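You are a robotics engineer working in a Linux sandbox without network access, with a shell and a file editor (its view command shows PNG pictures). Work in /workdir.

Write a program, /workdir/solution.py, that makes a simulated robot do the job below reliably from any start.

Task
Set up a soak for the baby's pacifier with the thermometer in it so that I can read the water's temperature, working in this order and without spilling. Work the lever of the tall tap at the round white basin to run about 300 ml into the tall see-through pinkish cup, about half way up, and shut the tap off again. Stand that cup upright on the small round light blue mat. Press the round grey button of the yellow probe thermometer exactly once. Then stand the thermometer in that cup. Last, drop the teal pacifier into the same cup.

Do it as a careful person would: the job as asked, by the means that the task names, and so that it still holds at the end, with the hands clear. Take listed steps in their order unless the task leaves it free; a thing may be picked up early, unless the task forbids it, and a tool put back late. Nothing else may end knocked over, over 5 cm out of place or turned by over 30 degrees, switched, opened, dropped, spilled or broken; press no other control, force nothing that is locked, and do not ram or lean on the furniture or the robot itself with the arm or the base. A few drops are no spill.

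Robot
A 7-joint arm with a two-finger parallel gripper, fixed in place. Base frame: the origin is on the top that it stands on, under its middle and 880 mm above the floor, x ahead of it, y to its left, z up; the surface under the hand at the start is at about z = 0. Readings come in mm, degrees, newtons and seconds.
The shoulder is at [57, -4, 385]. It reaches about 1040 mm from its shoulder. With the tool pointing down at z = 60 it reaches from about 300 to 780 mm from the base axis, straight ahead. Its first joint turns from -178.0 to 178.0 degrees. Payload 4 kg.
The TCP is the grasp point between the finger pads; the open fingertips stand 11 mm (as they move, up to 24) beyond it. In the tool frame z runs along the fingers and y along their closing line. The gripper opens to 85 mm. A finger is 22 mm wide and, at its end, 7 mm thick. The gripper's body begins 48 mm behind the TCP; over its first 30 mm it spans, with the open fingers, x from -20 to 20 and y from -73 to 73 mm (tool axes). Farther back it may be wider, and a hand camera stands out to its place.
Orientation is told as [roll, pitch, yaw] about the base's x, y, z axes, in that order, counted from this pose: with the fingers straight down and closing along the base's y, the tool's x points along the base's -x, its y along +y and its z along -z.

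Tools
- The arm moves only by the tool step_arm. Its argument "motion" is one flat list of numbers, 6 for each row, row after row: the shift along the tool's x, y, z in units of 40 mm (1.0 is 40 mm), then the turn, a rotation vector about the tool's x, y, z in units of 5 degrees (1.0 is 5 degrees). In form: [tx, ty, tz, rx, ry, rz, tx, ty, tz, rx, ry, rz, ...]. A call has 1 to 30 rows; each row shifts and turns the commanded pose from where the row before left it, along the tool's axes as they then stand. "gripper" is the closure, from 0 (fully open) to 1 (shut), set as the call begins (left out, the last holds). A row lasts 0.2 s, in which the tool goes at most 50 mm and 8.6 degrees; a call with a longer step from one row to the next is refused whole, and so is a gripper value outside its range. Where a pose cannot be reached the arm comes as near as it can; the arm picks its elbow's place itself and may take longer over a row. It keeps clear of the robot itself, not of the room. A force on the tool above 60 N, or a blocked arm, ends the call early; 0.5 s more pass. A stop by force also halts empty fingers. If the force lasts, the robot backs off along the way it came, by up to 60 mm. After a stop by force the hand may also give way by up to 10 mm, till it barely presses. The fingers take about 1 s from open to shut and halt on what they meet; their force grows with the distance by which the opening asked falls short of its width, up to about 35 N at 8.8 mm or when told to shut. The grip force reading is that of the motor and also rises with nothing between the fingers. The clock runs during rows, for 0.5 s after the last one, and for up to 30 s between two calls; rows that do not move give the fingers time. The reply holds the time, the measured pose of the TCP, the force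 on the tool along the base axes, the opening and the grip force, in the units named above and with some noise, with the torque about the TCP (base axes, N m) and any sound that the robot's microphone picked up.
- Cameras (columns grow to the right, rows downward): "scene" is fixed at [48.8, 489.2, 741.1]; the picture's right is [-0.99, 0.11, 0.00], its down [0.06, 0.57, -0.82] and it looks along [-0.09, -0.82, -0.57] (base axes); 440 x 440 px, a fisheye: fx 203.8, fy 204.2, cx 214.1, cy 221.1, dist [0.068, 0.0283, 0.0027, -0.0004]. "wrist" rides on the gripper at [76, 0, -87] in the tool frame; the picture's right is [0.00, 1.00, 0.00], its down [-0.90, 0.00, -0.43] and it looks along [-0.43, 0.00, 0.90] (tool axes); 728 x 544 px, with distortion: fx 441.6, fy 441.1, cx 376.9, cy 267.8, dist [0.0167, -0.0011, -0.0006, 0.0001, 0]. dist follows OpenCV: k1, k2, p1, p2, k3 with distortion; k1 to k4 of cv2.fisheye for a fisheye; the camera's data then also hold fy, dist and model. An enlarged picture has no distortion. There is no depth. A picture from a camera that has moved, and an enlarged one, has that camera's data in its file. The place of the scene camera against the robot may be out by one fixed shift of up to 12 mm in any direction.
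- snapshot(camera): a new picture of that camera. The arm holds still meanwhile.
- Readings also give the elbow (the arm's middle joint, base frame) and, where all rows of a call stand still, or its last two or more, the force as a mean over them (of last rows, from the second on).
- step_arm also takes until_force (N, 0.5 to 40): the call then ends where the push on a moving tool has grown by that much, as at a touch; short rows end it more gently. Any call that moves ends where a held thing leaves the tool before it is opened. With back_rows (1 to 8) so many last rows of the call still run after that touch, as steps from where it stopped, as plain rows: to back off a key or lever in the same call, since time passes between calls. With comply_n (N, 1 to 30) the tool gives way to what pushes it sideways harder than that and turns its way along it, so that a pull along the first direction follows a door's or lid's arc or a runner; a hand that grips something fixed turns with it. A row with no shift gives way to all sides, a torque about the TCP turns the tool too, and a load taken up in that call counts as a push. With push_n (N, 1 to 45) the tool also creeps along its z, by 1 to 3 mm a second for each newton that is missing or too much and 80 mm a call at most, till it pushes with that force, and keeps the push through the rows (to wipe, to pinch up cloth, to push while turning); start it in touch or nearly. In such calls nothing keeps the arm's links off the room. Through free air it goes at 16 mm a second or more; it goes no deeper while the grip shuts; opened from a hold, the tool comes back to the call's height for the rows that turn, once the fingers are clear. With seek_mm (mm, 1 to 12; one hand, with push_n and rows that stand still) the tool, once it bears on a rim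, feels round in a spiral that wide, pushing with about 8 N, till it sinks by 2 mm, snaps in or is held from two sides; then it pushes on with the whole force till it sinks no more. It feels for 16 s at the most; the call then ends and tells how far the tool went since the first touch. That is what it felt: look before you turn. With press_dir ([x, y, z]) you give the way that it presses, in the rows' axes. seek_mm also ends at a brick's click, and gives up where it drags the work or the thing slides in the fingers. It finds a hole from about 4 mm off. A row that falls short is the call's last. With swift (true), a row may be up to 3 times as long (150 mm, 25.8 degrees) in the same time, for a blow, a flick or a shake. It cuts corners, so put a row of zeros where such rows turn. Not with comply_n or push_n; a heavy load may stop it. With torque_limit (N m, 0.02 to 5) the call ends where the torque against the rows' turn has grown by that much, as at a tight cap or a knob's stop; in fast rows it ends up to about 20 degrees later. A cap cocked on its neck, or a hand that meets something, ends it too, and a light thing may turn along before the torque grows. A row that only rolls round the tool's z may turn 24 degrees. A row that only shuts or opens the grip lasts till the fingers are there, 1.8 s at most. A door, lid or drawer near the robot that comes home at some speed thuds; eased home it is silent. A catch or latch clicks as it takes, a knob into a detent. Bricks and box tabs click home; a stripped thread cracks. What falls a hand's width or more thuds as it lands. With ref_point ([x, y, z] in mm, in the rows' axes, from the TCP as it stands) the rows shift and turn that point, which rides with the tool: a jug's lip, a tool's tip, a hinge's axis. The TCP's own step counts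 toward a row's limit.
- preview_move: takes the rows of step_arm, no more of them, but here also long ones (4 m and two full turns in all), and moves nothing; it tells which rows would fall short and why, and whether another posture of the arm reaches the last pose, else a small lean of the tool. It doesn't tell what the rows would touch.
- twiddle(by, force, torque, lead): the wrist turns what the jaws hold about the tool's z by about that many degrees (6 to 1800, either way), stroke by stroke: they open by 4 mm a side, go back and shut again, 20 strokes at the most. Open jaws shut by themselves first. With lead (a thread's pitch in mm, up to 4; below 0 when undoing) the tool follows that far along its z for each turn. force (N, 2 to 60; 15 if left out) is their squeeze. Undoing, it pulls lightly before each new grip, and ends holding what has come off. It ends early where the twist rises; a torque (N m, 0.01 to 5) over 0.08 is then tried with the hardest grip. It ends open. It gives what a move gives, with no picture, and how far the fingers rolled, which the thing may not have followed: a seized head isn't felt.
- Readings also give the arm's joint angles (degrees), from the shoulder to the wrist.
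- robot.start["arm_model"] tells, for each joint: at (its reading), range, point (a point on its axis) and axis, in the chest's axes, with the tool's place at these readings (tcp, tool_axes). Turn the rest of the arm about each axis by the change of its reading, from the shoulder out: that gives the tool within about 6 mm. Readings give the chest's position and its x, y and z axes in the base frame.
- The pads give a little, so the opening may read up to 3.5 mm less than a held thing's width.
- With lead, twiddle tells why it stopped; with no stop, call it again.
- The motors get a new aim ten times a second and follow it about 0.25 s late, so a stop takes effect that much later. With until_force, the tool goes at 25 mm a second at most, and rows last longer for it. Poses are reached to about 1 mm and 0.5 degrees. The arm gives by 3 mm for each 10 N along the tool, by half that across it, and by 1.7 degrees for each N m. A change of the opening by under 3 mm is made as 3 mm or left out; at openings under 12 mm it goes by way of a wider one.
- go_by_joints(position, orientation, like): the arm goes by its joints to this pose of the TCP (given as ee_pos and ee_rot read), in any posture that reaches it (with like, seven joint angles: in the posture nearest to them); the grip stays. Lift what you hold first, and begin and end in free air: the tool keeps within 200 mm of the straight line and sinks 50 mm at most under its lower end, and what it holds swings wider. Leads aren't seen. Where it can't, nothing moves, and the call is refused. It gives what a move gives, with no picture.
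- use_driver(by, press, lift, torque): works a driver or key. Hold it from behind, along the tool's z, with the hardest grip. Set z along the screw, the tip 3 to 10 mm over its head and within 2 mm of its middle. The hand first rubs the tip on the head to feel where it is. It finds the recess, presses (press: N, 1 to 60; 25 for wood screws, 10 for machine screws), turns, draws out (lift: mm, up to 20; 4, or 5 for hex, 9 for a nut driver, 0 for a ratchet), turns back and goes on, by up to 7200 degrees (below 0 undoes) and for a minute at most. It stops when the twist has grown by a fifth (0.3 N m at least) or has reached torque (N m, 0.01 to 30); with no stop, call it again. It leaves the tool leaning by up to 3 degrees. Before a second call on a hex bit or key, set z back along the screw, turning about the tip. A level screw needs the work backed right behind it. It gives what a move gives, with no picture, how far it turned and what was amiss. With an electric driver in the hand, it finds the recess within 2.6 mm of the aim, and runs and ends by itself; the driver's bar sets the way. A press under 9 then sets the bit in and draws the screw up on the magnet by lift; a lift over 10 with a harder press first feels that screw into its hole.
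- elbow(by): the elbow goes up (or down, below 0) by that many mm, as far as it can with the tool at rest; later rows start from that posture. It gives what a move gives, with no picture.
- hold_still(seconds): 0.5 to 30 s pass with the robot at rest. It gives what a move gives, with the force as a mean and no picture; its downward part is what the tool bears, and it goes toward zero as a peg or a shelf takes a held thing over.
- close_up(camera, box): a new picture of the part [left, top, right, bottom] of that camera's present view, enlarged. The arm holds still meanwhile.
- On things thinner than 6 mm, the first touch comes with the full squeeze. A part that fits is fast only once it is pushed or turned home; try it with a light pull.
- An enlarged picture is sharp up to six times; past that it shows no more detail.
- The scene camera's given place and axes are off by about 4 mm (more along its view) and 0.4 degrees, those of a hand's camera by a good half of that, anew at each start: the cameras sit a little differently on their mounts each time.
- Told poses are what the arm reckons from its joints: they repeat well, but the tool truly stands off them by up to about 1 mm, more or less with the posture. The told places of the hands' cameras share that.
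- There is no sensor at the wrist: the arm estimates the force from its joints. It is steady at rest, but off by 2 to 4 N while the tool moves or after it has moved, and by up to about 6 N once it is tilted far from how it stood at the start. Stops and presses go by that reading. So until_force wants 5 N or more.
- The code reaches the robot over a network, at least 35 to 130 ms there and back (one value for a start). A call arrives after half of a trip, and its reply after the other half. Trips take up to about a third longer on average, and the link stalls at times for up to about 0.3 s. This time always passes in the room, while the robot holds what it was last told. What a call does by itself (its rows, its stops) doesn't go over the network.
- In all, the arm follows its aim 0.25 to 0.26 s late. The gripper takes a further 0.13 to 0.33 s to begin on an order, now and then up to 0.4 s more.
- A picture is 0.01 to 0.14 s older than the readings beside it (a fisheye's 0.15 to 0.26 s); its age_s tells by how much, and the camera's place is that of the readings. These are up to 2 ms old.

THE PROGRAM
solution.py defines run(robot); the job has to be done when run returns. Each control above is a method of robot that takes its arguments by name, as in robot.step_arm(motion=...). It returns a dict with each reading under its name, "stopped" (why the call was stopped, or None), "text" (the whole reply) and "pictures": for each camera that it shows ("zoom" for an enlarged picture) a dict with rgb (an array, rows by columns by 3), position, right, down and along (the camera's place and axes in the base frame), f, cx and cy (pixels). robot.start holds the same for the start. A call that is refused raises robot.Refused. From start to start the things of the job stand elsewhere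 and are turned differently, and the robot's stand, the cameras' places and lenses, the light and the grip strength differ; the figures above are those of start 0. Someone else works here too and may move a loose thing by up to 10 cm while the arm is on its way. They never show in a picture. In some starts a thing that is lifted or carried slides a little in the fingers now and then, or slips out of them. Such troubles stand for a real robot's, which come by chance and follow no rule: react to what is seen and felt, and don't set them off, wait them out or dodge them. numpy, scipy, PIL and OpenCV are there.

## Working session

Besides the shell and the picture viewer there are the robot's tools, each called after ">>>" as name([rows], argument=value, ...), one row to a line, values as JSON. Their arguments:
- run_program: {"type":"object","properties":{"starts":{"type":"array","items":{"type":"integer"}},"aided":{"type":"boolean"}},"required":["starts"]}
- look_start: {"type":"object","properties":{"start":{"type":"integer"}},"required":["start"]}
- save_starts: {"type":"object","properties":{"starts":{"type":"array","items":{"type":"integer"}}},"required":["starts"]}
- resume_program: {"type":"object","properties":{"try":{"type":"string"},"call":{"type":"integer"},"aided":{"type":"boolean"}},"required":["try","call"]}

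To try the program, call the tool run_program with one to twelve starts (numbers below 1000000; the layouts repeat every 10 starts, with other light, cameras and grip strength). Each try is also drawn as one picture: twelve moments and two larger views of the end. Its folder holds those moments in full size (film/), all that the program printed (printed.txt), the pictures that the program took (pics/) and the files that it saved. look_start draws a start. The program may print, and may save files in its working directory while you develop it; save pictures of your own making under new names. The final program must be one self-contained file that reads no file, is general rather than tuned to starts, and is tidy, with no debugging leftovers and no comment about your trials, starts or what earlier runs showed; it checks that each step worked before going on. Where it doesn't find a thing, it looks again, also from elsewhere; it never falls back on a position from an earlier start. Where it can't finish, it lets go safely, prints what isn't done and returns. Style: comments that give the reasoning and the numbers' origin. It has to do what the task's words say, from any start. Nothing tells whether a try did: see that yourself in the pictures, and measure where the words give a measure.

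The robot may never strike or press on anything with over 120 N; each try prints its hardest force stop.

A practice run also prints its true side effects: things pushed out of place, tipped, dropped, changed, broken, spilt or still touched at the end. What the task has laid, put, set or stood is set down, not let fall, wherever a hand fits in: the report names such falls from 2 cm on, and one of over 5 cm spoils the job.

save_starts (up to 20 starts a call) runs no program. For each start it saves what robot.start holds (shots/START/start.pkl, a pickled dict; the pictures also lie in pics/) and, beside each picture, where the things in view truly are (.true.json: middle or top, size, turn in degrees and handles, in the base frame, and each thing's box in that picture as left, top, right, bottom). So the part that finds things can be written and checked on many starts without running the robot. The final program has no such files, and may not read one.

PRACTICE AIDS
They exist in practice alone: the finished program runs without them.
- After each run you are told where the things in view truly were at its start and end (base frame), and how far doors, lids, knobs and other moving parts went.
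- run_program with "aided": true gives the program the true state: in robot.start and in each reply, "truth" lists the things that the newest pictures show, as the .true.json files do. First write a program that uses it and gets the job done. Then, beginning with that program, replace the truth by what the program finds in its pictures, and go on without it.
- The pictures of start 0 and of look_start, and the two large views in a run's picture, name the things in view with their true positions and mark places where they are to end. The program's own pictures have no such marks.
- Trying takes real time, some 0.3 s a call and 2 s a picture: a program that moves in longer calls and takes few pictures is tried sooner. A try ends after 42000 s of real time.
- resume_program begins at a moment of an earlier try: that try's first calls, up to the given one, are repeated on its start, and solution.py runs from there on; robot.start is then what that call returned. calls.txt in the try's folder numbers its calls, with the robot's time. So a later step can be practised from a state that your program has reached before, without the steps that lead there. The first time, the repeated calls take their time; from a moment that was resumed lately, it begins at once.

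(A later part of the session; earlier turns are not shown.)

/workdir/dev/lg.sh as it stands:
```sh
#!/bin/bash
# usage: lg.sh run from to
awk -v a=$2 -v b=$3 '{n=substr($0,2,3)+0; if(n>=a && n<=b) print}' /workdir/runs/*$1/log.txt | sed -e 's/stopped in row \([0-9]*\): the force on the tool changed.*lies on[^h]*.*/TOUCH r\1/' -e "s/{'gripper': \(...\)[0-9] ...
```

```bash
cd /workdir; dev/lg.sh 117 95 175 | grep "take\|carry\|FAILED\|step [0-9]* p\|set_down\|find_cup\|go_b.*q" | cut -c1-150 | head -60; grep -h "find_lever" runs/019_start119/log.txt | head -6; grep -h find_lever runs/019_start11[0-8]/log.txt runs/018*/log.txt | sed 's/.*\], //' | tr -d ')\n'
```

```text
[ 97 214.4] step 3 p [926.1 277.6 205.5] w 12.2 F [-4.2 -1.9 0.5] 
[ 99 226.1] step 4 p [937.9 265.8 208.7] w 12.2 F [-6.1 1.9 2.7] 
[101 230.2] step 4 p [867. 236.3 250.3] w 42.2 F [ 0.7 -1.8 -2.1] 
[103 233.3] go_b p [662.8 329. 220.9] w 42.2 F [ 0.3 -1.1 2. ] q [ 30 49 0 114 -5 -45 2] 
[105 235.1] < find_cup S([853.7 423.1 12. ], 0.79, 0.0) 
[106 238.8] go_b p [512.9 290.6 208.8] w 85.1 F [ 0.9 -1.6 2.1] q [ 37 31 4 120 -4 -3 0] 
[107 238.8] > take (cup, function, 38)
[108 242.3] go_b p [662.6 328.6 221.1] w 85.1 F [-2.1 -1. 0.8] q [ 31 48 1 114 -4 -44 0] 
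[109 242.3] < find_cup S([853.7 423.1 12. ], 0.79, 0.0) 
[111 250.5] go_b p [791.4 505.5 264.3] w 38.4 F [0.4 0.1 1.9] q [ 40 69 8 27 7 48 -14] 
[112 252.5] step 6 p [834.3 462.7 213. ] w 38.4 F [-0.8 -0.3 2.7] 
[113 252.5] < find_cup S([853.3 424.8 12. ], 0.71, 0.0) 
[114 253.7] step 1 p [833.1 464.9 214.9] w 38.4 F [-0.5 0.2 0.6] 
[116 259.4] < take ([-80.4 32. 104.4], arr(3, 3)) 
[117 260.8] step 4 p [831.3 463. 155.5] w 8.0 F [ 0.5 -0.2 -3.1] 
[117 260.8] > carry_cup ([602.2 341.1 4. ], True)
[117 260.8] < carry_cup FAILED the arm has no clear way to carry the cup
[117 260.8] < move_cup FAILED the arm has no clear way to carry the cup
[117 260.8] < cup_on_mat FAILED the arm has no clear way to carry the cup
[118 264.5] > carry_cup ([853.3 424.8 12. ])
[119 265.6] step 1 p [833.2 464.8 164.3] w 8.0 F [-0.7 -1.4 -0.6] 
[119 265.6] > set_down (([833.5 464.6 139. ], arr(3, 3)))
[122 271.8] step 4 p [833.3 463.7 214.5] w 37.8 F [-0.8 -0.3 -1.2] 
[123 277.2] go_b p [512.9 290.8 208.5] w 37.8 F [-0.2 0.7 0.4] q [ 38 31 5 120 3 -4 -7] 
[125 279.1] > take (cup, function, 38)
[126 282.7] go_b p [663.1 330.1 221.5] w 85.1 F [-0.5 0.3 -0.1] q [ 31 49 1 113 -3 -44 0] 
[127 282.7] < find_cup S([860.8 428. 12. ], 0.80, 0.0) 
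[129 290.6] go_b p [790.5 505.7 263.3] w 38.1 F [ 0.3 -0.7 -0.5] q [36 66 2 32 1 43 4] 
[130 292.5] step 6 p [833.8 462.4 215.7] w 38.1 F [-0.5 1.2 2.1] 
[131 292.5] < find_cup S([858.2 429.8 12. ], 0.69, 0.0) 
[132 293.9] step 1 p [830.3 464.6 213.8] w 38.1 F [ 0.6 -1.7 2.4] 
[134 299.6] < take ([-80.6 31. 104.5], arr(3, 3)) 
[135 301.9] step 4 p [830. 464. 160.7] w 7.7 F [-0.7 0.4 -0.1] 
[135 301.9] > carry_cup ([602.5 341.1 4. ], True)
[135 301.9] < carry_cup FAILED the arm has no clear way to carry the cup
[135 301.9] < move_cup FAILED the arm has no clear way to carry the cup
[135 301.9] < cup_on_mat FAILED the arm has no clear way to carry the cup
[136 305.8] > carry_cup ([858.2 429.8 12. ])
[137 308.0] step 5 p [837.3 470.4 161.6] w 7.7 F [-0.3 -0.1 -2.4] 
[137 308.0] > set_down (([838.3 469.5 139. ], arr(3, 3)))
[140 314.6] step 4 p [838.2 468.9 213.3] w 38.1 F [ 0.3 0.1 -3. ] 
[141 316.9] go_b p [714.8 474.4 209.7] w 38.1 F [0.1 0.6 1.3] q [45 63 12 45 5 47 2] 
[142 321.0] go_b p [512.7 291. 208.1] w 38.1 F [0.7 0.7 1.7] q [ 38 31 5 120 -2 -3 -2] 
[144 322.9] > take (cup, function, 38)
[145 326.3] go_b p [668.6 334.4 220.9] w 85.1 F [ 0. -1.3 -0.8] q [ 30 49 1 112 -4 -44 1] 
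[146 326.3] < find_cup S([864.8 432.8 12. ], 0.81, 0.0) 
[148 334.0] go_b p [793.9 510.2 263.7] w 37.8 F [ 0.7 -1.4 0. ] q [36 68 3 29 0 45 4] 
[149 336.7] step 6 p [837.8 467.9 214.6] w 37.8 F [ 0.9 -0.4 0.5] 
[150 336.7] < find_cup S([863.2 435.1 12. ], 0.69, 0.0) 
[151 337.8] step 1 p [834.9 469.7 214.6] w 37.8 F [-1. -1.9 1.6] 
[153 343.7] < take ([-79.6 30.8 104.1], arr(3, 3)) 
[154 345.2] step 4 p [831.7 466.9 146.8] w 7.0 F [-2.6 0.1 -3. ] 
[154 345.2] < move_cup FAILED the arm did not get to [835. 469. 164.] (out of reach)
[154 345.2] < cup_on_mat FAILED the arm did not get to [835. 469. 164.] (out of reach)
[155 346.3] > carry_cup ([863.2 435.1 12. ])
[156 348.2] step 5 p [843. 474.4 163.9] w 7.0 F [ 0.9 1.6 -1. ] 
[156 348.2] > set_down (([843.2 474.8 139. ], arr(3, 3)))
[160 355.6] step 4 p [843.5 474.2 211.7] w 38.4 F [ 1.2 -1.9 1.3] 
[161 359.3] go_b p [708.2 560.7 304.6] w 38.4 F [-1.3 -3.8 1.3] q [44 56 4 51 7 31 0] 
[162 363.3] go_b p [512.4 291. 207.9] w 38.4 F [ 2.1 -0.7 2. ] q [ 38 31 5 120 2 -4 -6] 
[ 79  174.4] < find_lever S([ 866.8 -479.8  135. ], 0.94, -0.6) 
[ 88  196.4] < find_lever S([ 866.8 -479.9  135. ], 0.95, -0.3) 
[ 96  209.2] < find_lever S([ 866.8 -480.1  135. ], 0.84, -0.6) 
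[105  233.5] < find_lever S([ 866.8 -479.7  135. ], 0.82, 1.3) 
[116  253.2] < find_lever S([ 866.8 -479.7  135. ], 0.82, 1.3) 
[127  272.1] < find_lever S([ 866.8 -479.5  135. ], 0.81, 1.1) 
0.93, 0.2 0.92, 0.3 0.93, 0.6 0.92, 0.7 0.87, 0.3 0.85, -0.0 0.75, -0.7 0.71, -3.9 0.92, 0.6 0.90, 0.7 0.92, 0.7 0.90, 0.9 0.94, -0.3 0.96, 0.3 0.94, -0.2 0.95, 0.3 0.94, -1.9 0.92, -1.4 0.92, -1.4 0.92, -1.6 0.96, 0.7 0.96, 0.7 0.96, 0.9 0.95, 0.2 0.88, 0.6 0.88, -0.2 0.87, 1.0 0.89, 0.0 0.70, -1.4 0.77, -0.6 0.75, -1.3 0.78, 0.7 0.77, -0.4 0.88, 0.5 0.87, 0.1 0.89, 0.2 0.87, 0.0 0.90, -0.5 0.91, 0.8 0.92, 0.0 0.92, 0.6 0.95, 0.5 0.95, 0.7 0.95, 0.3 0.94, 0.6 
```

```bash
cd /workdir; ls; wc -l src/*.py; cat mk.sh; cat src/a_base.py src/b_arm.py
```

```text
__pycache__
dev
m_scene0.png
m_scene1.png
m_wrist0.png
m_wrist1.png
mk.sh
pics
runs
shots
solution.py
src
start0
t1.py
  163 src/a_base.py
  378 src/b_arm.py
  113 src/c_view.py
  332 src/d_find.py
  129 src/e_grips.py
  495 src/f_job.py
 1610 total
#!/bin/bash
cd /workdir
cat src/[a-x]_*.py > solution.py
if [ "$1" != "final" ]; then cat dev/dbg.py >> solution.py; fi
python -m py_compile solution.py && wc -l solution.py
"""Fill the cup at the tap, stand it on the mat, and put the thermometer and the pacifier in.

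Everything is found with the wrist camera, by laying the known outline of a thing over the
picture. Free moves are checked against a model of the arm and of what was seen on the counter.
Lengths are in mm and angles in degrees, in the robot's base frame unless said otherwise.
"""
import itertools
from collections import namedtuple

import cv2
import numpy as np
from scipy import ndimage
from scipy.spatial import cKDTree
from scipy.spatial.transform import Rotation

UP = np.array([0.0, 0.0, 1.0])
TOOL_DOWN = np.diag([-1.0, 1.0, -1.0])   # the pose from which roll, pitch and yaw are counted
CAMERA_AT = np.array([76.0, 0.0, -87.0])  # wrist camera in the tool frame, from the data sheet
CAMERA_DIP = 25.5                         # it looks this far in toward the fingers
FULL_OPENING = 85.0

# Shapes of the things, as measured in wrist pictures.
CUP_HEIGHT, CUP_FOOT_R, CUP_RIM_R = 135.0, 36.0, 49.5
CUP_WALL, CUP_FLOOR = 1.5, 3.0
MAT_R, MAT_HEIGHT = 46.0, 4.0
BULB_R, BULB_HEIGHT = 8.5, 26.0  # the pacifier's teat, when it lies on its shield
# The thermometer in its own frame: from its middle, x toward the tip and z out of the display.
BODY_ENDS, BODY_HALF_WIDTH, TIP = (-85.0, -5.0), 14.0, np.array([85.0, 0.0, 0.0])
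BUTTON, BUTTON_R, DISPLAY = np.array([-73.0, 0.0, 11.0]), 6.0, np.array([-31.0, 0.0, 8.0])
GRIP_AT = -70.0  # held near its end, it reaches the cup's floor with the fingers above the rim
BASIN_R, BASIN_HEIGHT, BASIN_FLOOR = 190.0, 119.0, 12.0
DRAIN_R, DRAIN_HEIGHT = 20.0, 10.0
BASIN_PROFILE = [(0, 8), (105, 8), (150, 40), (178, 85), (187, 116)]  # radius, height

# The tap in the basin's frame: origin under the drain, x along the wall (away from the lever's
# side), y away from the wall. Each tube is a centre line and a radius.
SPOUT = np.array([0.0, -70.0, 330.0])
TAP_TUBES = [
    ([(0, -250, 20), (0, -250, 158)], 20.0),
    ([(0, -250, 170), (0, -250, 345)], 10.5),
    ([(0, -228, 379), (0, -175, 401.5)], 10.5),
    ([(0, -145, 401.5), (0, -92, 379)], 10.5),
    ([(0, -70, 355), (0, -70, 332)], 10.5),
]
# The lever is a pin that stands on its pivot when shut, and opens by tipping toward y.
LEVER_PIVOT, LEVER_PIN, LEVER_R = np.array([-35.0, -250.0, 135.0]), np.array([-4.5, 0.0, 89.0]), 5.5
WALL_Y = -385.0  # the front of the plugs in the wall
SHELVES = ((-np.inf, -np.inf, 455.0), (-335.0, -222.0, np.inf))  # opposite corners, basin's frame
ROBOT_FOOT = ((-np.inf, -215.0, -np.inf), (125.0, 215.0, 100.0))  # the same, in the base frame


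class Failed(Exception):
    """A step of the job has gone wrong."""


class NoWay(Failed):
    """No move to where the arm should go is both in reach and clear."""


# ---------------------------------------------------------------- geometry

def heading(azimuth):
    """Level unit vector(s) at an azimuth."""
    a = np.radians(azimuth)
    return np.stack([np.cos(a), np.sin(a), np.zeros_like(a)], axis=-1)


def azimuth_of(v):
    return float(np.degrees(np.arctan2(v[1], v[0])))


def turn(axis, angle):
    return Rotation.from_rotvec(np.asarray(axis, float) * angle, degrees=True).as_matrix()


def tool_axes(azimuth, tilt, lean=0.0):
    """Tool pointing `tilt` from straight down toward `azimuth`, the camera on that side.

    `lean` then rolls it about the level line toward the azimuth.
    """
    ahead, t = heading(azimuth), np.radians(tilt)
    z = np.sin(t) * ahead - np.cos(t) * UP
    x = np.cos(t) * ahead + np.sin(t) * UP
    return turn(ahead, lean) @ np.column_stack([x, np.cross(z, x), z])


def camera_pose(target, azimuth, slant, distance):
    """Tool pose whose camera looks at `target` toward `azimuth`, `slant` from straight down.

    The target shows 8 degrees above the picture's middle, as the fingers fill its lower part.
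    """
    axes = tool_axes(azimuth, slant + CAMERA_DIP - 8)
    eye = target - distance * tool_axes(azimuth, slant)[:, 2]
    return eye - axes @ CAMERA_AT, axes


def at_height(p, z):
    return np.array([p[0], p[1], z], float)


def level_distance(a, b):
    return np.linalg.norm((np.asarray(a) - np.asarray(b))[..., :2], axis=-1)


def box_distance(points, box):
    return np.linalg.norm(points - np.clip(points, *box), axis=-1)


def polyline(corners, step):
    """Points about `step` apart along straight pieces."""
    corners = np.asarray(corners, float)
    return np.vstack([np.linspace(a, b, int(np.linalg.norm(b - a) / step) + 2)
                      for a, b in zip(corners, corners[1:])])


def lathe(profile, step=7.0):
    """Points on the surface that a (radius, height) profile sweeps about the z axis."""
    return np.vstack([r * heading(np.linspace(0, 360, int(2 * np.pi * r / step) + 1,
                                              endpoint=False)) + z * UP
                      for r, z in polyline(profile, step)])


def cup_radius(height):
    return CUP_FOOT_R + (CUP_RIM_R - CUP_FOOT_R) * height / CUP_HEIGHT


def water_volume(level):
    """Millilitres in the cup when the water stands `level` above its foot (a cone's frustum)."""
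    r0, r1 = cup_radius(CUP_FLOOR) - CUP_WALL, cup_radius(level) - CUP_WALL
    return np.pi * (level - CUP_FLOOR) * (r0 * r0 + r0 * r1 + r1 * r1) / 3000.0


class Basin:
    """The basin's frame: where its drain is and which way the counter runs."""

    def __init__(self, x, y, azimuth):
        self.origin, self.azimuth = np.array([x, y, 0.0]), float(azimuth)
        self.axes = turn(UP, azimuth)

    def to_base(self, p):
        return np.asarray(p, float) @ self.axes.T + self.origin

    def from_base(self, p):
        return (np.asarray(p, float) - self.origin) @ self.axes


def finger_reach(opening):
    """How far the fingertips stand beyond the TCP: 11 mm open and 24 mm shut, along an arc."""
    return 24.0 - 13.0 * (opening / FULL_OPENING) ** 2.5


def hand_spheres(opening):
    """Spheres (x, y, z, radius; tool frame) that cover fingers, knuckles, body and cameras."""
    tip, half = finger_reach(opening), opening / 2
    knuckle = 42.0 + 10.0 * opening / FULL_OPENING  # the hand is 127 wide shut and 146 open
    one_side = [(x, half + 5, tip - back, 7) for x in (-5, 5) for back in (6, 18, 31)]
    one_side += [(0, half + 12, tip - 46, 15), (0, (half + 12 + knuckle) / 2, tip - 58, 19),
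                 (0, knuckle, -66, 22), (0, 22, -68, 22), (55, 28, -160, 25)]
    middle = [(0, 0, -105, 40), (0, 0, -140, 44), (78, 0, -98, 25), (50, 0, -115, 15),
              (60, 0, -160, 25)]
    one_side = np.array(one_side, float)
    return np.vstack([one_side, one_side * [1, -1, 1, 1], middle])


# ---------------------------------------------------------------- the arm and its surroundings

NO_LOAD = np.zeros((0, 4))
STRETCH = 733.0  # from shoulder to wrist with the elbow straight


def tightness(gaps):
    """The cost of passing close to something: what was seen may be a few mm off."""
    return np.maximum(25 - gaps, 0) ** 2 / 10


class Kinematics:
    """The arm's model, for many postures (rows of seven joint angles) at once."""

    def __init__(self, start):
        model, chest = start["arm_model"], np.array(start["chest axes"]).T
        origin = np.array(start["chest position"])
        self.home = np.array(model["at"])
        self.low, self.high = np.array(model["range"]).T
        self.points = np.array(model["point"]) @ chest.T + origin
        self.axes = np.array(model["axis"]) @ chest.T
        self.axes /= np.linalg.norm(self.axes, axis=1, keepdims=True)
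        self.tcp = chest @ model["tcp"] + origin
        self.tool = Rotation.from_matrix(chest @ np.array(model["tool_axes"]).T).as_matrix()

    def forward(self, q):
        """TCP, tool axes, and a point and direction of each joint's axis."""
        angles = np.radians(q - self.home)
        rot, shift = np.tile(np.eye(3), (len(q), 1, 1)), np.zeros((len(q), 3))
        points, axes = [], []
        for point, axis, angle in zip(self.points, self.axes, angles.T):
            points.append(rot @ point + shift)
            axes.append(rot @ axis)
            rot = rot @ Rotation.from_rotvec(np.outer(angle, axis)).as_matrix()
            shift = points[-1] - rot @ point
        return rot @ self.tcp + shift, rot @ self.tool, np.stack(points, 1), np.stack(axes, 1)

    def solve(self, q, position, axes, steps, tidy=0.0):
        """Move postures to a pose by the least joint motion, which is also what step_arm does.

        `tidy` draws the spare freedom toward an elbow on top and a wrist in mid range.
        Returns the postures and whether each arrived, 2 degrees inside the joints' ranges.
        """
        arm = 300.0  # weighs a shift against a turn
        for step in range(steps + 1):
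            tcp, tool, points, joints = self.forward(q)
            twist = Rotation.from_matrix(axes @ tool.transpose(0, 2, 1)).as_rotvec()
            error = np.hstack([(position - tcp) / arm, twist])
            if step == steps:
                return q, np.linalg.norm(error, axis=1) < 0.006
            moves = np.concatenate([np.cross(joints, tcp[:, None] - points) / arm, joints], 2)
            inverse = moves @ np.linalg.inv(moves.transpose(0, 2, 1) @ moves + 1e-3 * np.eye(6))
            change = np.degrees(inverse @ error[..., None])[..., 0]
            if step < steps - 6:
                pull = -tidy * (q * [0, 0, 1, 0, 0.3, 0, 0.3])[..., None]
                change += (pull - inverse @ (moves.transpose(0, 2, 1) @ pull))[..., 0]
            change /= np.maximum(1, np.abs(change).max(axis=1, keepdims=True) / 20)
            q = np.clip(q + change, self.low + 2, self.high - 2)

    def spheres(self, q, hand):
        """Centres (postures x spheres x 3) and radii that cover the hand and the arm's links."""
        tcp, tool, points, _ = self.forward(q)
        centres = [tcp[:, None] + hand[:, :3] @ tool.transpose(0, 2, 1)]
        radii = [hand[:, 3]]
        for inner, outer, count, radius in ((5, 6, 5, 48), (3, 5, 7, 52), (2, 3, 4, 56)):
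            share = np.linspace(0, 0.85, count)[:, None]
            centres.append(points[:, [inner]] * (1 - share) + points[:, [outer]] * share)
            radii.append(np.full(count, radius))
        return np.concatenate(centres, 1), np.concatenate(radii)


class Room:
    """What the arm has to keep clear of: the counter, the wall, and named clouds of points."""

    FAR = 60.0  # gaps wider than this all count the same

    def __init__(self):
        self.basin, self.clouds = None, {}
        self.edges = np.zeros((0, 3))  # what stereo has shown of the things on the counter
        self.floor = 260.0             # till then, the hand stays above any bottle or toothbrush

    def set(self, name, points):
        self.clouds[name] = cKDTree(points)

    def forget(self, name):
        self.clouds.pop(name, None)

    def set_basin(self, basin):
        self.basin = basin
        self.set("basin", basin.to_base(lathe(BASIN_PROFILE)))
        line = polyline([p for corners, _ in TAP_TUBES for p in corners], 6.0)
        radius = np.where(line[:, 2] < 170, 20.0, 11.0)[:, None]
        self.set("tap", basin.to_base(np.vstack(
            [line + radius * d for d in np.vstack([np.eye(3), -np.eye(3)])])))
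        self.set("lever", basin.to_base(polyline([LEVER_PIVOT, LEVER_PIVOT + LEVER_PIN], 6)))

    def add_edges(self, points):
        """Take in edge points, without those of the basin, tap and wall, whose shape is known."""
        local = self.basin.from_base(points)
        new = ((level_distance(local, [0, 0, 0]) > BASIN_R + 12) & (local[:, 1] > WALL_Y + 20)
               & (level_distance(local, LEVER_PIVOT + [25, 0, 0]) > 50))
        self.keep_edges(np.vstack([self.edges, points[new]]))

    def set_thing(self, name, points):
        """One of the job's things is kept track of by name, so its edges are not clutter."""
        self.set(name, points)
        own = ((cKDTree(points[:, :2]).query(self.edges[:, :2])[0] < 14)
               & (self.edges[:, 2] < 1.3 * points[:, 2].max()))
        self.keep_edges(self.edges[~own])

    def keep_edges(self, points):
        """Keep the highest edge in each 5 mm square, and count all under it as solid."""
        points = points[np.argsort(-points[:, 2])]
        self.edges = points[np.unique(np.round(points[:, :2] / 5), axis=0, return_index=True)[1]]
        solid = np.vstack([self.edges - depth * UP for depth in range(0, 280, 8)])
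        self.set("clutter", solid[solid[:, 2] > 0])

    def crowded(self, place):
        """Whether something higher than the fingers are long stands within a hand's width of a place."""
        return np.any((level_distance(self.edges, place) < 150) & (self.edges[:, 2] > 60))

    def gaps(self, centres, radii, ignore=()):
        """The narrowest gap between the spheres and anything else, for each posture."""
        gap = centres[..., 2] - (-np.inf if "counter" in ignore else self.floor)
        if self.basin is not None:
            local = self.basin.from_base(centres)
            gap = np.minimum(gap, np.minimum(local[..., 1] - WALL_Y, box_distance(local, SHELVES)))
        for name, tree in self.clouds.items():
            if name not in ignore:
                reach = self.FAR + radii.max()
                gap = np.minimum(gap, tree.query(centres, distance_upper_bound=reach)[0])
        return np.minimum((gap - radii).min(axis=1), self.FAR)


class Arm:
    """Moves the arm, and keeps its newest readings."""

    def __init__(self, robot, room):
        self.robot, self.room = robot, room
        self.model = Kinematics(robot.start)
        self.random = np.random.default_rng(0)
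        self.load = NO_LOAD  # spheres round what the hand holds, in the tool frame
        self.entry = None  # the pose in free air at which the last swing ended
        self.camera_shift = np.zeros(3)
        self.take(robot.start)

    def take(self, reply):
        self.reply = reply
        self.position = np.array(reply["ee_pos"], float)
        self.axes = Rotation.from_euler("xyz", reply["ee_rot"], degrees=True).as_matrix() @ TOOL_DOWN
        self.joints = np.array(reply["joint angles"], float)
        self.opening = reply["width"]
        return reply

    def look(self):
        return View(self.robot.snapshot(camera="wrist")["pictures"]["wrist"], self)

    def grip(self, opening):
        self.take(self.robot.step_arm(motion=[0.0] * 12, gripper=1 - opening / FULL_OPENING))

    def follow(self, poses, start=None, **options):
        """One row for each pose, counted from `start` or from here. Returns why it stopped, or None."""
        rows, (p, axes) = [], start or (self.position, self.axes)
        for next_p, next_axes in poses:
            rows.append([*axes.T @ (next_p - p) / 40,
                         *Rotation.from_matrix(axes.T @ next_axes).as_rotvec(degrees=True) / 5])
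            p, axes = next_p, next_axes
        for first in range(0, len(rows), 30):
            reply = self.take(self.robot.step_arm(motion=np.ravel(rows[first:first + 30]).tolist(), **options))
            if reply["stopped"]:
                return reply["stopped"]
        return None

    def line_to(self, position, axes, speed, smooth=True):
        """Poses 0.2 s apart on a straight line, by default starting and ending gently."""
        twist = Rotation.from_matrix(axes @ self.axes.T).as_rotvec()
        # A degree of turn counts as 6 mm, so that both limits of a row are met at about 240 mm/s.
        length = max(np.linalg.norm(position - self.position), 6 * np.degrees(np.linalg.norm(twist)))
        count = int(length * (np.pi / 2 if smooth else 1) / (0.2 * speed)) + 1
        shares = np.arange(1, count + 1) / count
        shares = (1 - np.cos(np.pi * shares)) / 2 if smooth else shares
        return [(self.position + s * (position - self.position),
                 Rotation.from_rotvec(s * twist).as_matrix() @ self.axes) for s in shares]

    def move(self, position, axes=None, speed=200.0):
        """A straight move that has to arrive."""
        stopped = self.follow(self.line_to(position, self.axes if axes is None else axes, speed))
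        if stopped or np.linalg.norm(self.position - position) > 12:
            raise Failed(f"the arm did not get to {np.round(position)} ({stopped or 'out of reach'})")

    def feel(self, position, axes=None, speed=25.0, force=6.0):
        """A slow straight move that ends at a touch. Returns whether it touched."""
        poses = self.line_to(position, self.axes if axes is None else axes, speed, smooth=False)
        return self.follow(poses, until_force=force) is not None

    def hand(self, opening=None, load=None):
        return np.vstack([hand_spheres(self.opening if opening is None else opening),
                          self.load if load is None else load])

    def gaps(self, q, ignore=(), **hand):
        hand = self.hand(**hand)
        centres, radii = self.model.spheres(q, hand)
        # The robot's foot and its column, 55 mm round the first joint, are in the hand's way only.
        near = centres[:, :len(hand)]
        column = box_distance(near, (at_height(self.model.points[0], 0), self.model.points[1] * UP
                                     + at_height(self.model.points[0], 0))) - 55
        own = (np.minimum(column, box_distance(near, ROBOT_FOOT)) - hand[:, 3]).min(axis=1)
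        return np.minimum(own, self.room.gaps(centres, radii, ignore))

    def trace(self, q, ways):
        """Postures along straight moves through each way's poses, and which ways can be done."""
        postures, done = [q], np.ones(len(q), bool)
        for leg in range(len(ways[0])):
            p0, axes0 = self.model.forward(q)[:2]
            p1, axes1 = (np.array([way[leg][k] for way in ways]) for k in (0, 1))
            twist = Rotation.from_matrix(axes1 @ axes0.transpose(0, 2, 1)).as_rotvec()
            count = int(max(np.linalg.norm(p1 - p0, axis=1).max() / 25, np.abs(twist).max() / 0.1)) + 1
            for s in np.arange(1, count + 1) / count:
                axes = Rotation.from_rotvec(s * twist).as_matrix() @ axes0
                q, arrived = self.model.solve(q, p0 + s * (p1 - p0), axes, 5)
                postures.append(q)
                done &= arrived
        return np.stack(postures, 1), done

    def shortlist(self, ways, costs, ignore=(), **hand):
        """Numbers of the most promising ways, judged quickly by hand and forearm and the arm's length."""
        hand, model = self.hand(**hand), self.model
        p, axes = (np.array([[pose[k] for pose in way] for way in ways]) for k in (0, 1))
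        wrist = p + axes @ model.tool.T @ (model.points[5] - model.tcp)
        inward = model.points[1] - wrist
        forearm = wrist[:, :, None] + inward[:, :, None] * np.array([[0], [0.1], [0.2]])
        centres = np.concatenate([p[:, :, None] + hand[:, :3] @ np.swapaxes(axes, -1, -2), forearm], axis=2)
        radii = np.tile(np.r_[hand[:, 3], 48, 48, 48], p.shape[1])
        gaps = self.room.gaps(centres.reshape(len(ways), -1, 3), radii, ignore)
        stretch = np.linalg.norm(inward, axis=2).max(axis=1)
        cost = np.array(costs) + tightness(gaps) + np.maximum(stretch - STRETCH + 15, 0)
        return [i for i in np.argsort(cost) if gaps[i] > 0 and stretch[i] < STRETCH + 5][:50]

    def postures_for(self, ways, numbers):
        """Distinct postures at the first poses of the ways with these numbers, and each one's number."""
        # Seeds: elbow on top with the wrist rolled to either side, and the present posture.
        wrists = ((0, 30, 0), (0, 30, 120), (0, 30, -120), (80, -30, 60), (-80, -30, -60))
        seeds = np.array([[[azimuth_of(ways[i][0][0]), 45, 0, 95, *wrist] for wrist in wrists] + [self.joints]
                          for i in numbers]).reshape(-1, 7)
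        index = np.repeat(numbers, len(wrists) + 1)
        p, axes = (np.array([ways[i][0][k] for i in index]) for k in (0, 1))
        q, arrived = self.model.solve(seeds, p, axes, 40, tidy=0.2)
        # The elbow stays on top and ahead, away from the shelves and from the camera's pole.
        arrived &= (q[:, 1] > -3) & (np.abs(q[:, 2]) < 45)
        _, distinct = np.unique(np.c_[index, np.round(q / 15)][arrived], axis=0, return_index=True)
        return q[arrived][distinct], index[arrived][distinct]

    def rank(self, q, index, ways, costs, gap=3.0, **check):
        """Of postures and their ways (lists of poses), those in reach and clear, the best first."""
        if len(q):
            postures, done = self.trace(q, [ways[i] for i in index])
            postures, index = postures[done], index[done]
        if not len(index):
            return []
        gaps = self.gaps(postures.reshape(-1, 7), **check).reshape(len(index), -1).min(axis=1)
        spare = np.minimum(postures - self.model.low, self.model.high - postures).min(axis=(1, 2))
        # A point of cost stands for about 10 degrees of joint travel. An untwisted arm is
        # preferred, as it leaves room for the straight moves that follow.
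        cost = (np.array(costs)[index] + tightness(gaps) + np.maximum(12 - spare, 0)
                + np.abs(postures[:, 0] - self.joints).max(axis=1) / 10
                + np.abs(postures[:, 0, [2, 4]]).sum(axis=1) / 15)
        return [(index[i], postures[i, 0]) for i in np.argsort(cost) if gaps[i] >= gap]

    def route(self, goal):
        """Postures that lead to `goal` by clear straight lines in joint space, or None."""
        ends = np.array([self.joints, goal])
        end_points, end_gaps = self.model.forward(ends)[0], self.gaps(ends)

        def clear(q):
            # The gap may be as narrow as it is at either end, but has to widen from there to 30.
            away = np.linalg.norm(self.model.forward(q)[0][:, None] - end_points, axis=2)
            return self.gaps(q) >= np.minimum((end_gaps - 4 + away / 10).min(axis=1), 30)

        def leg_clear(a, b):  # steps of 2 degrees are 25 mm at the hand
            return clear(np.linspace(a, b, int(np.abs(b - a).max() / 2) + 2)).all()

        if leg_clear(*ends):
            return [goal]
        for spread in (10, 20, 35):
            share = self.random.uniform(0.1, 0.9, (60, 1))
            vias = self.joints + share * (goal - self.joints) + self.random.normal(0, spread, (60, 7))
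            vias[:, 1] -= spread  # a more upright upper arm lifts the hand
            vias = np.clip(vias, self.model.low + 5, self.model.high - 5)
            vias = vias[clear(vias) & (vias[:, 1] > -3)]
            for via in sorted(vias, key=lambda via: np.linalg.norm(via - ends, axis=1).sum()):
                if leg_clear(self.joints, via) and leg_clear(via, goal):
                    return [via, goal]
        return None

    def swing(self, goal):
        """Go to a posture along the straight line in joint space."""
        start = self.joints
        tcp, axes = self.model.forward(np.linspace(start, goal, 9))[:2]
        # go_by_joints refuses arcs that sink 50 mm or bulge 200 mm: those go in two halves.
        bulge = np.linalg.norm(tcp - np.linspace(tcp[0], tcp[-1], 9), axis=1).max()
        if bulge > 150 or tcp[:, 2].min() < min(tcp[0, 2], tcp[-1, 2]) - 35:
            self.swing((start + goal) / 2)
            return self.swing(goal)
        angles = Rotation.from_matrix(axes[-1] @ TOOL_DOWN).as_euler("xyz", degrees=True)
        reply = self.take(self.robot.go_by_joints(
            position=tcp[-1].tolist(), orientation=angles.tolist(), like=goal.tolist()))
        if reply["stopped"]:
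            raise Failed(f"the arm was stopped on its way ({reply['stopped']})")

    def free_air_near(self, q, **check):
        """A posture with room to swing in, one straight and clear move from `q`: upward and maybe aside."""
        if self.gaps(q[None])[0] >= 35:
            return q
        p, axes = (part[0] for part in self.model.forward(q[None])[:2])
        sideways = np.vstack([np.zeros(3)] + [d * heading(np.arange(0, 360, 45)) for d in (25, 60, 120)])
        offsets = np.vstack([sideways + height * UP for height in (50, 100, 150)])
        postures, done = self.trace(np.tile(q, (len(offsets), 1)), [[(p + o, axes)] for o in offsets])
        gaps = self.gaps(postures.reshape(-1, 7), **check).reshape(len(offsets), -1).min(axis=1)
        cost = tightness(gaps) + tightness(self.gaps(postures[:, -1]) - 8) + np.linalg.norm(offsets, axis=1) / 50
        cost[~done | (gaps < 3)] = np.inf
        return postures[np.argmin(cost), -1] if np.isfinite(cost.min()) else q

    def reach(self, ways, costs, purpose, gap=3.0, **check):
        """Go to the first pose of the best way that can be got to, and return that way's number."""
        opening = self.opening if len(self.load) else check.get("opening", self.opening)
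        if opening < self.opening - 3:  # the hand travels as narrow as it can
            self.grip(opening)
        numbers = self.shortlist(ways, costs, **check)
        ranked = self.rank(*self.postures_for(ways, numbers), ways, costs, gap, **check) if numbers else []
        for number, posture in ranked[:8]:
            route = self.route(self.free_air_near(posture, **check))
            if route is None:
                continue
            try:
                for goal in route:
                    self.swing(goal)
            except self.robot.Refused:
                continue
            self.entry = self.position, self.axes
            if opening > self.opening + 3:
                self.grip(opening)
            if np.linalg.norm(self.position - ways[number][0][0]) > 3:
                self.move(*ways[number][0], speed=120)
            return number
        raise NoWay(f"the arm has no clear way to {purpose}")

    def choose(self, ways, costs, purpose, **check):
        """The best way that straight moves can follow from here. These keep a held cup upright."""
        ranked = self.rank(np.tile(self.joints, (len(ways), 1)), np.arange(len(ways)), ways, costs, **check)
        if not ranked:
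            raise NoWay(f"the arm has no clear way to {purpose}")
        return ways[ranked[0][0]]

    def aim(self, target, distance, slant=10.0, azimuth=None, offsets=((0, 0, 0),)):
        """Point the camera at `target`, about as asked. Returns the poses for the offsets."""
        azimuth = azimuth_of(target) if azimuth is None else azimuth
        changes = list(itertools.product((0, -20, 20, -45, 45), (0, 12, -12, 25, -25, -36),
                                         (0, 60, 130)))
        poses = [camera_pose(target, azimuth + a, slant + s, distance + d) for a, s, d in changes]
        ways = [[(p + offset, axes) for offset in offsets] for p, axes in poses]
        costs = [abs(a) / 4 + abs(s) / 1.5 + d / 6 for a, s, d in changes]
        opening = self.opening if len(self.load) else FULL_OPENING  # open fingers hide the least
        return ways[self.reach(ways, costs, f"look at {np.round(target)}", gap=20, opening=opening)]

    def look_at(self, target, distance, slant=10.0, azimuth=None):
        self.aim(target, distance, slant, azimuth)
        return self.look()

    def look_from_above(self, target, distance, azimuths, spread):
        """Pictures from over a target: one from `spread` toward each azimuth, or for None from the middle."""
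        offsets = [np.zeros(3) if a is None else spread * heading(a) for a in azimuths]
        views = []
        for pose in self.aim(target, distance, offsets=offsets):
            if views:
                self.move(*pose)
            views.append(self.look())
        return views
```

```bash
cd /workdir; cat src/e_grips.py
```

```text
# ---------------------------------------------------------------- how things are held
# A way is a list of tool poses joined by straight moves. Each planner offers many ways, and a cost
# for each; the arm picks the cheapest that is in reach and clear.

CUP_POINTS = lathe([(0, 0), (CUP_FOOT_R, 0), (CUP_RIM_R, CUP_HEIGHT)])
THERMOMETER_POINTS = np.vstack([polyline([(BODY_ENDS[0], y, 9), (BODY_ENDS[1], y, 9)], 7) for y in (-14, 0, 14)]
                               + [polyline([np.zeros(3), TIP], 7)])
PACIFIER_POINTS = lathe([(32, -20), (20, -12), (BULB_R, BULB_R)])  # from the bulb; the ring is at any side
CUP_TILT = 38.0        # the basin is near the end of the arm's reach, so the hand has to point outward
CARRY_HEIGHT = 160.0   # of the cup's foot: over the basin's rim even if the cup slides in the fingers
BASIN_DOOR = np.array([-100.0, 30.0, CARRY_HEIGHT])  # from here the cup goes in under the spout


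def lifted(pose, height):
    return pose[0] + height * UP, pose[1]


def backed(pose, distance):
    return pose[0] - distance * pose[1][:, 2], pose[1]


def fingertips_at(point, axes, opening):
    return point - finger_reach(opening) * axes[:, 2], axes


def pinch(point, axes, width, lowest):
    """Pose with the pads on either side of a point and their lowest corner at the height `lowest`."""
    tips_z = lowest + 11 * abs(axes[2, 0]) + (width / 2 + 7) * abs(axes[2, 1])  # a fingertip is 22 by 7
    return fingertips_at(point + axes[:, 2] * (tips_z - point[2]) / axes[2, 2], axes, width)


def cup_grip(foot, azimuth):
    """The cup is wider than the hand opens, so its left wall is pinched at the rim, along its slope."""
    slope = np.degrees(np.arctan((CUP_RIM_R - CUP_FOOT_R) / CUP_HEIGHT))
    return (foot + (CUP_RIM_R - 5) * heading(azimuth + 90) + (CUP_HEIGHT - 8) * UP,
            tool_axes(azimuth, CUP_TILT, -slope))


def about_radial(place, sides=(0, 12, -12, 25, -25, 45, -45, 70, -70, 100, -100)):
    """Azimuths round the one from the robot to a place, each with its cost."""
    return [(azimuth_of(place) + side, abs(side) / 8) for side in sides]


def ways_to_cup(cup):
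    grips = [(cup_grip(cup.place, azimuth), cost) for azimuth, cost in about_radial(cup.place)]
    return [[lifted(grip, 75), grip] for grip, _ in grips], [cost for _, cost in grips]


def ways_to_button(thermometer):
    """Shut fingertips on the button; where the hand has to tilt, their lower edge."""
    button = thermometer.place + turn(UP, thermometer.angle) @ BUTTON
    options = list(itertools.product((0, 45, -45, 90, -90, 180), (0, 10, -10, 20, -20, 30)))
    ways = []
    for side, tilt in options:
        axes = tool_axes(thermometer.angle + 180 + side, tilt)
        touch = fingertips_at(button + 9 * np.sign(tilt) * axes[:, 0], axes, 0)
        ways.append([lifted(touch, 45), touch])
    return ways, [abs(side) / 15 + abs(tilt) for side, tilt in options]


def ways_to_thermometer(thermometer):
    """Fingers across the body near its end, and the camera beyond that end, where it will be on top.

    The more the hand points toward the tip now, the more it can point down at the cup later.
    """
    grip = thermometer.place + GRIP_AT * heading(thermometer.angle)
    tilts = (15, 22, 8, 0, -8, -15, -22)
    grips = [pinch(grip, tool_axes(thermometer.angle + 180, -tilt), 2 * BODY_HALF_WIDTH, 3) for tilt in tilts]
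    return [[lifted(g, 50), g] for g in grips], [(tilt - 15) ** 2 / 20 for tilt in tilts]


def ways_into_cup(foot, held):
    """The tip goes down the cup's middle; then the body leans on the far rim, display upward.

    `held` is the thermometer's (middle, axes) in the tool frame. It meets the rim at a lean of 14.
    """
    ways, costs = [], []
    for (azimuth, cost), lean in itertools.product(about_radial(foot), (13, 6)):
        hanging = np.column_stack([-UP, heading(azimuth - 90), -heading(azimuth)])
        way = []
        for height, angle in ((CUP_HEIGHT + 35, 6), (30, 6), (CUP_FLOOR + 5, lean)):
            axes = turn(heading(azimuth + 90), angle) @ hanging @ held[1].T
            way.append((foot + height * UP - axes @ (held[0] + held[1] @ TIP), axes))
        ways.append(way + [backed(lifted(way[-1], 45), 55)])
        costs.append(cost + 2 * (13 - lean))
    return ways, costs


def ways_to_pacifier(pacifier, lowest):
    """The teat can be taken from any side, and aslant. Between basin and bottles few of these fit."""
    outward = azimuth_of(pacifier.place)
    ways, costs = [], []
    for side, tilt, lean in itertools.product(range(-180, 180, 10), range(-20, 46, 5), (0, 10, -10, 20, -20)):
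        grip = pinch(pacifier.place, tool_axes(outward + side, tilt, lean), 12, lowest)
        ways.append([backed(grip, 42), grip])
        costs.append(abs(side) / 24 + abs(tilt) / 4 + lean ** 2 / 50)
    return ways, costs


def ways_to_drop(foot, away, held):
    """The pacifier goes just inside the rim, 10 mm off the middle and `away` from the thermometer.

    `held` is its (bulb, axes) in the tool frame, x along the shield. With x toward the thermometer,
    the ring points to where the cup is free.
    """
    bulb = foot + 10 * heading(away) + (CUP_HEIGHT + 12) * UP
    ways, costs = [], []
    for side, tilt in itertools.product(range(0, 360, 20), (0, 15, -15, 30, -30)):
        axes = turn(UP, away + side) @ held[1].T @ turn([0, 1, 0], tilt)
        drop = (bulb - axes @ held[0], axes)
        ways.append([lifted(drop, 100), drop])
        costs.append(10 * heading(side)[1] ** 2 + abs(tilt) / 3)
    return ways, costs


def lever_poses(grip, pivot, basin, angles):
    """Poses of a hand that holds the lever, as that opens by these angles."""
    turns = [turn(-basin.axes[:, 0], angle) for angle in angles]
    return [(pivot + rot @ (grip[0] - pivot), rot @ grip[1]) for rot in turns]


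def ways_to_lever(lever, basin):
    """The pin is taken from the side, 68 mm up and in the middle of the pads, which close along its path."""
    pin = lever.place + basin.axes @ turn([1, 0, 0], -lever.angle) @ LEVER_PIN * 68 / LEVER_PIN[2]
    options = list(itertools.product((-25, -15, -35, -5), (62, 54, 70)))
    grips = [backed((pin, tool_axes(basin.azimuth + side, tilt)), 12) for side, tilt in options]
    return ([[backed(g, 90), g] for g in grips],
            [abs(side + 25) / 3 + abs(tilt - 62) / 3 for side, tilt in options])
```

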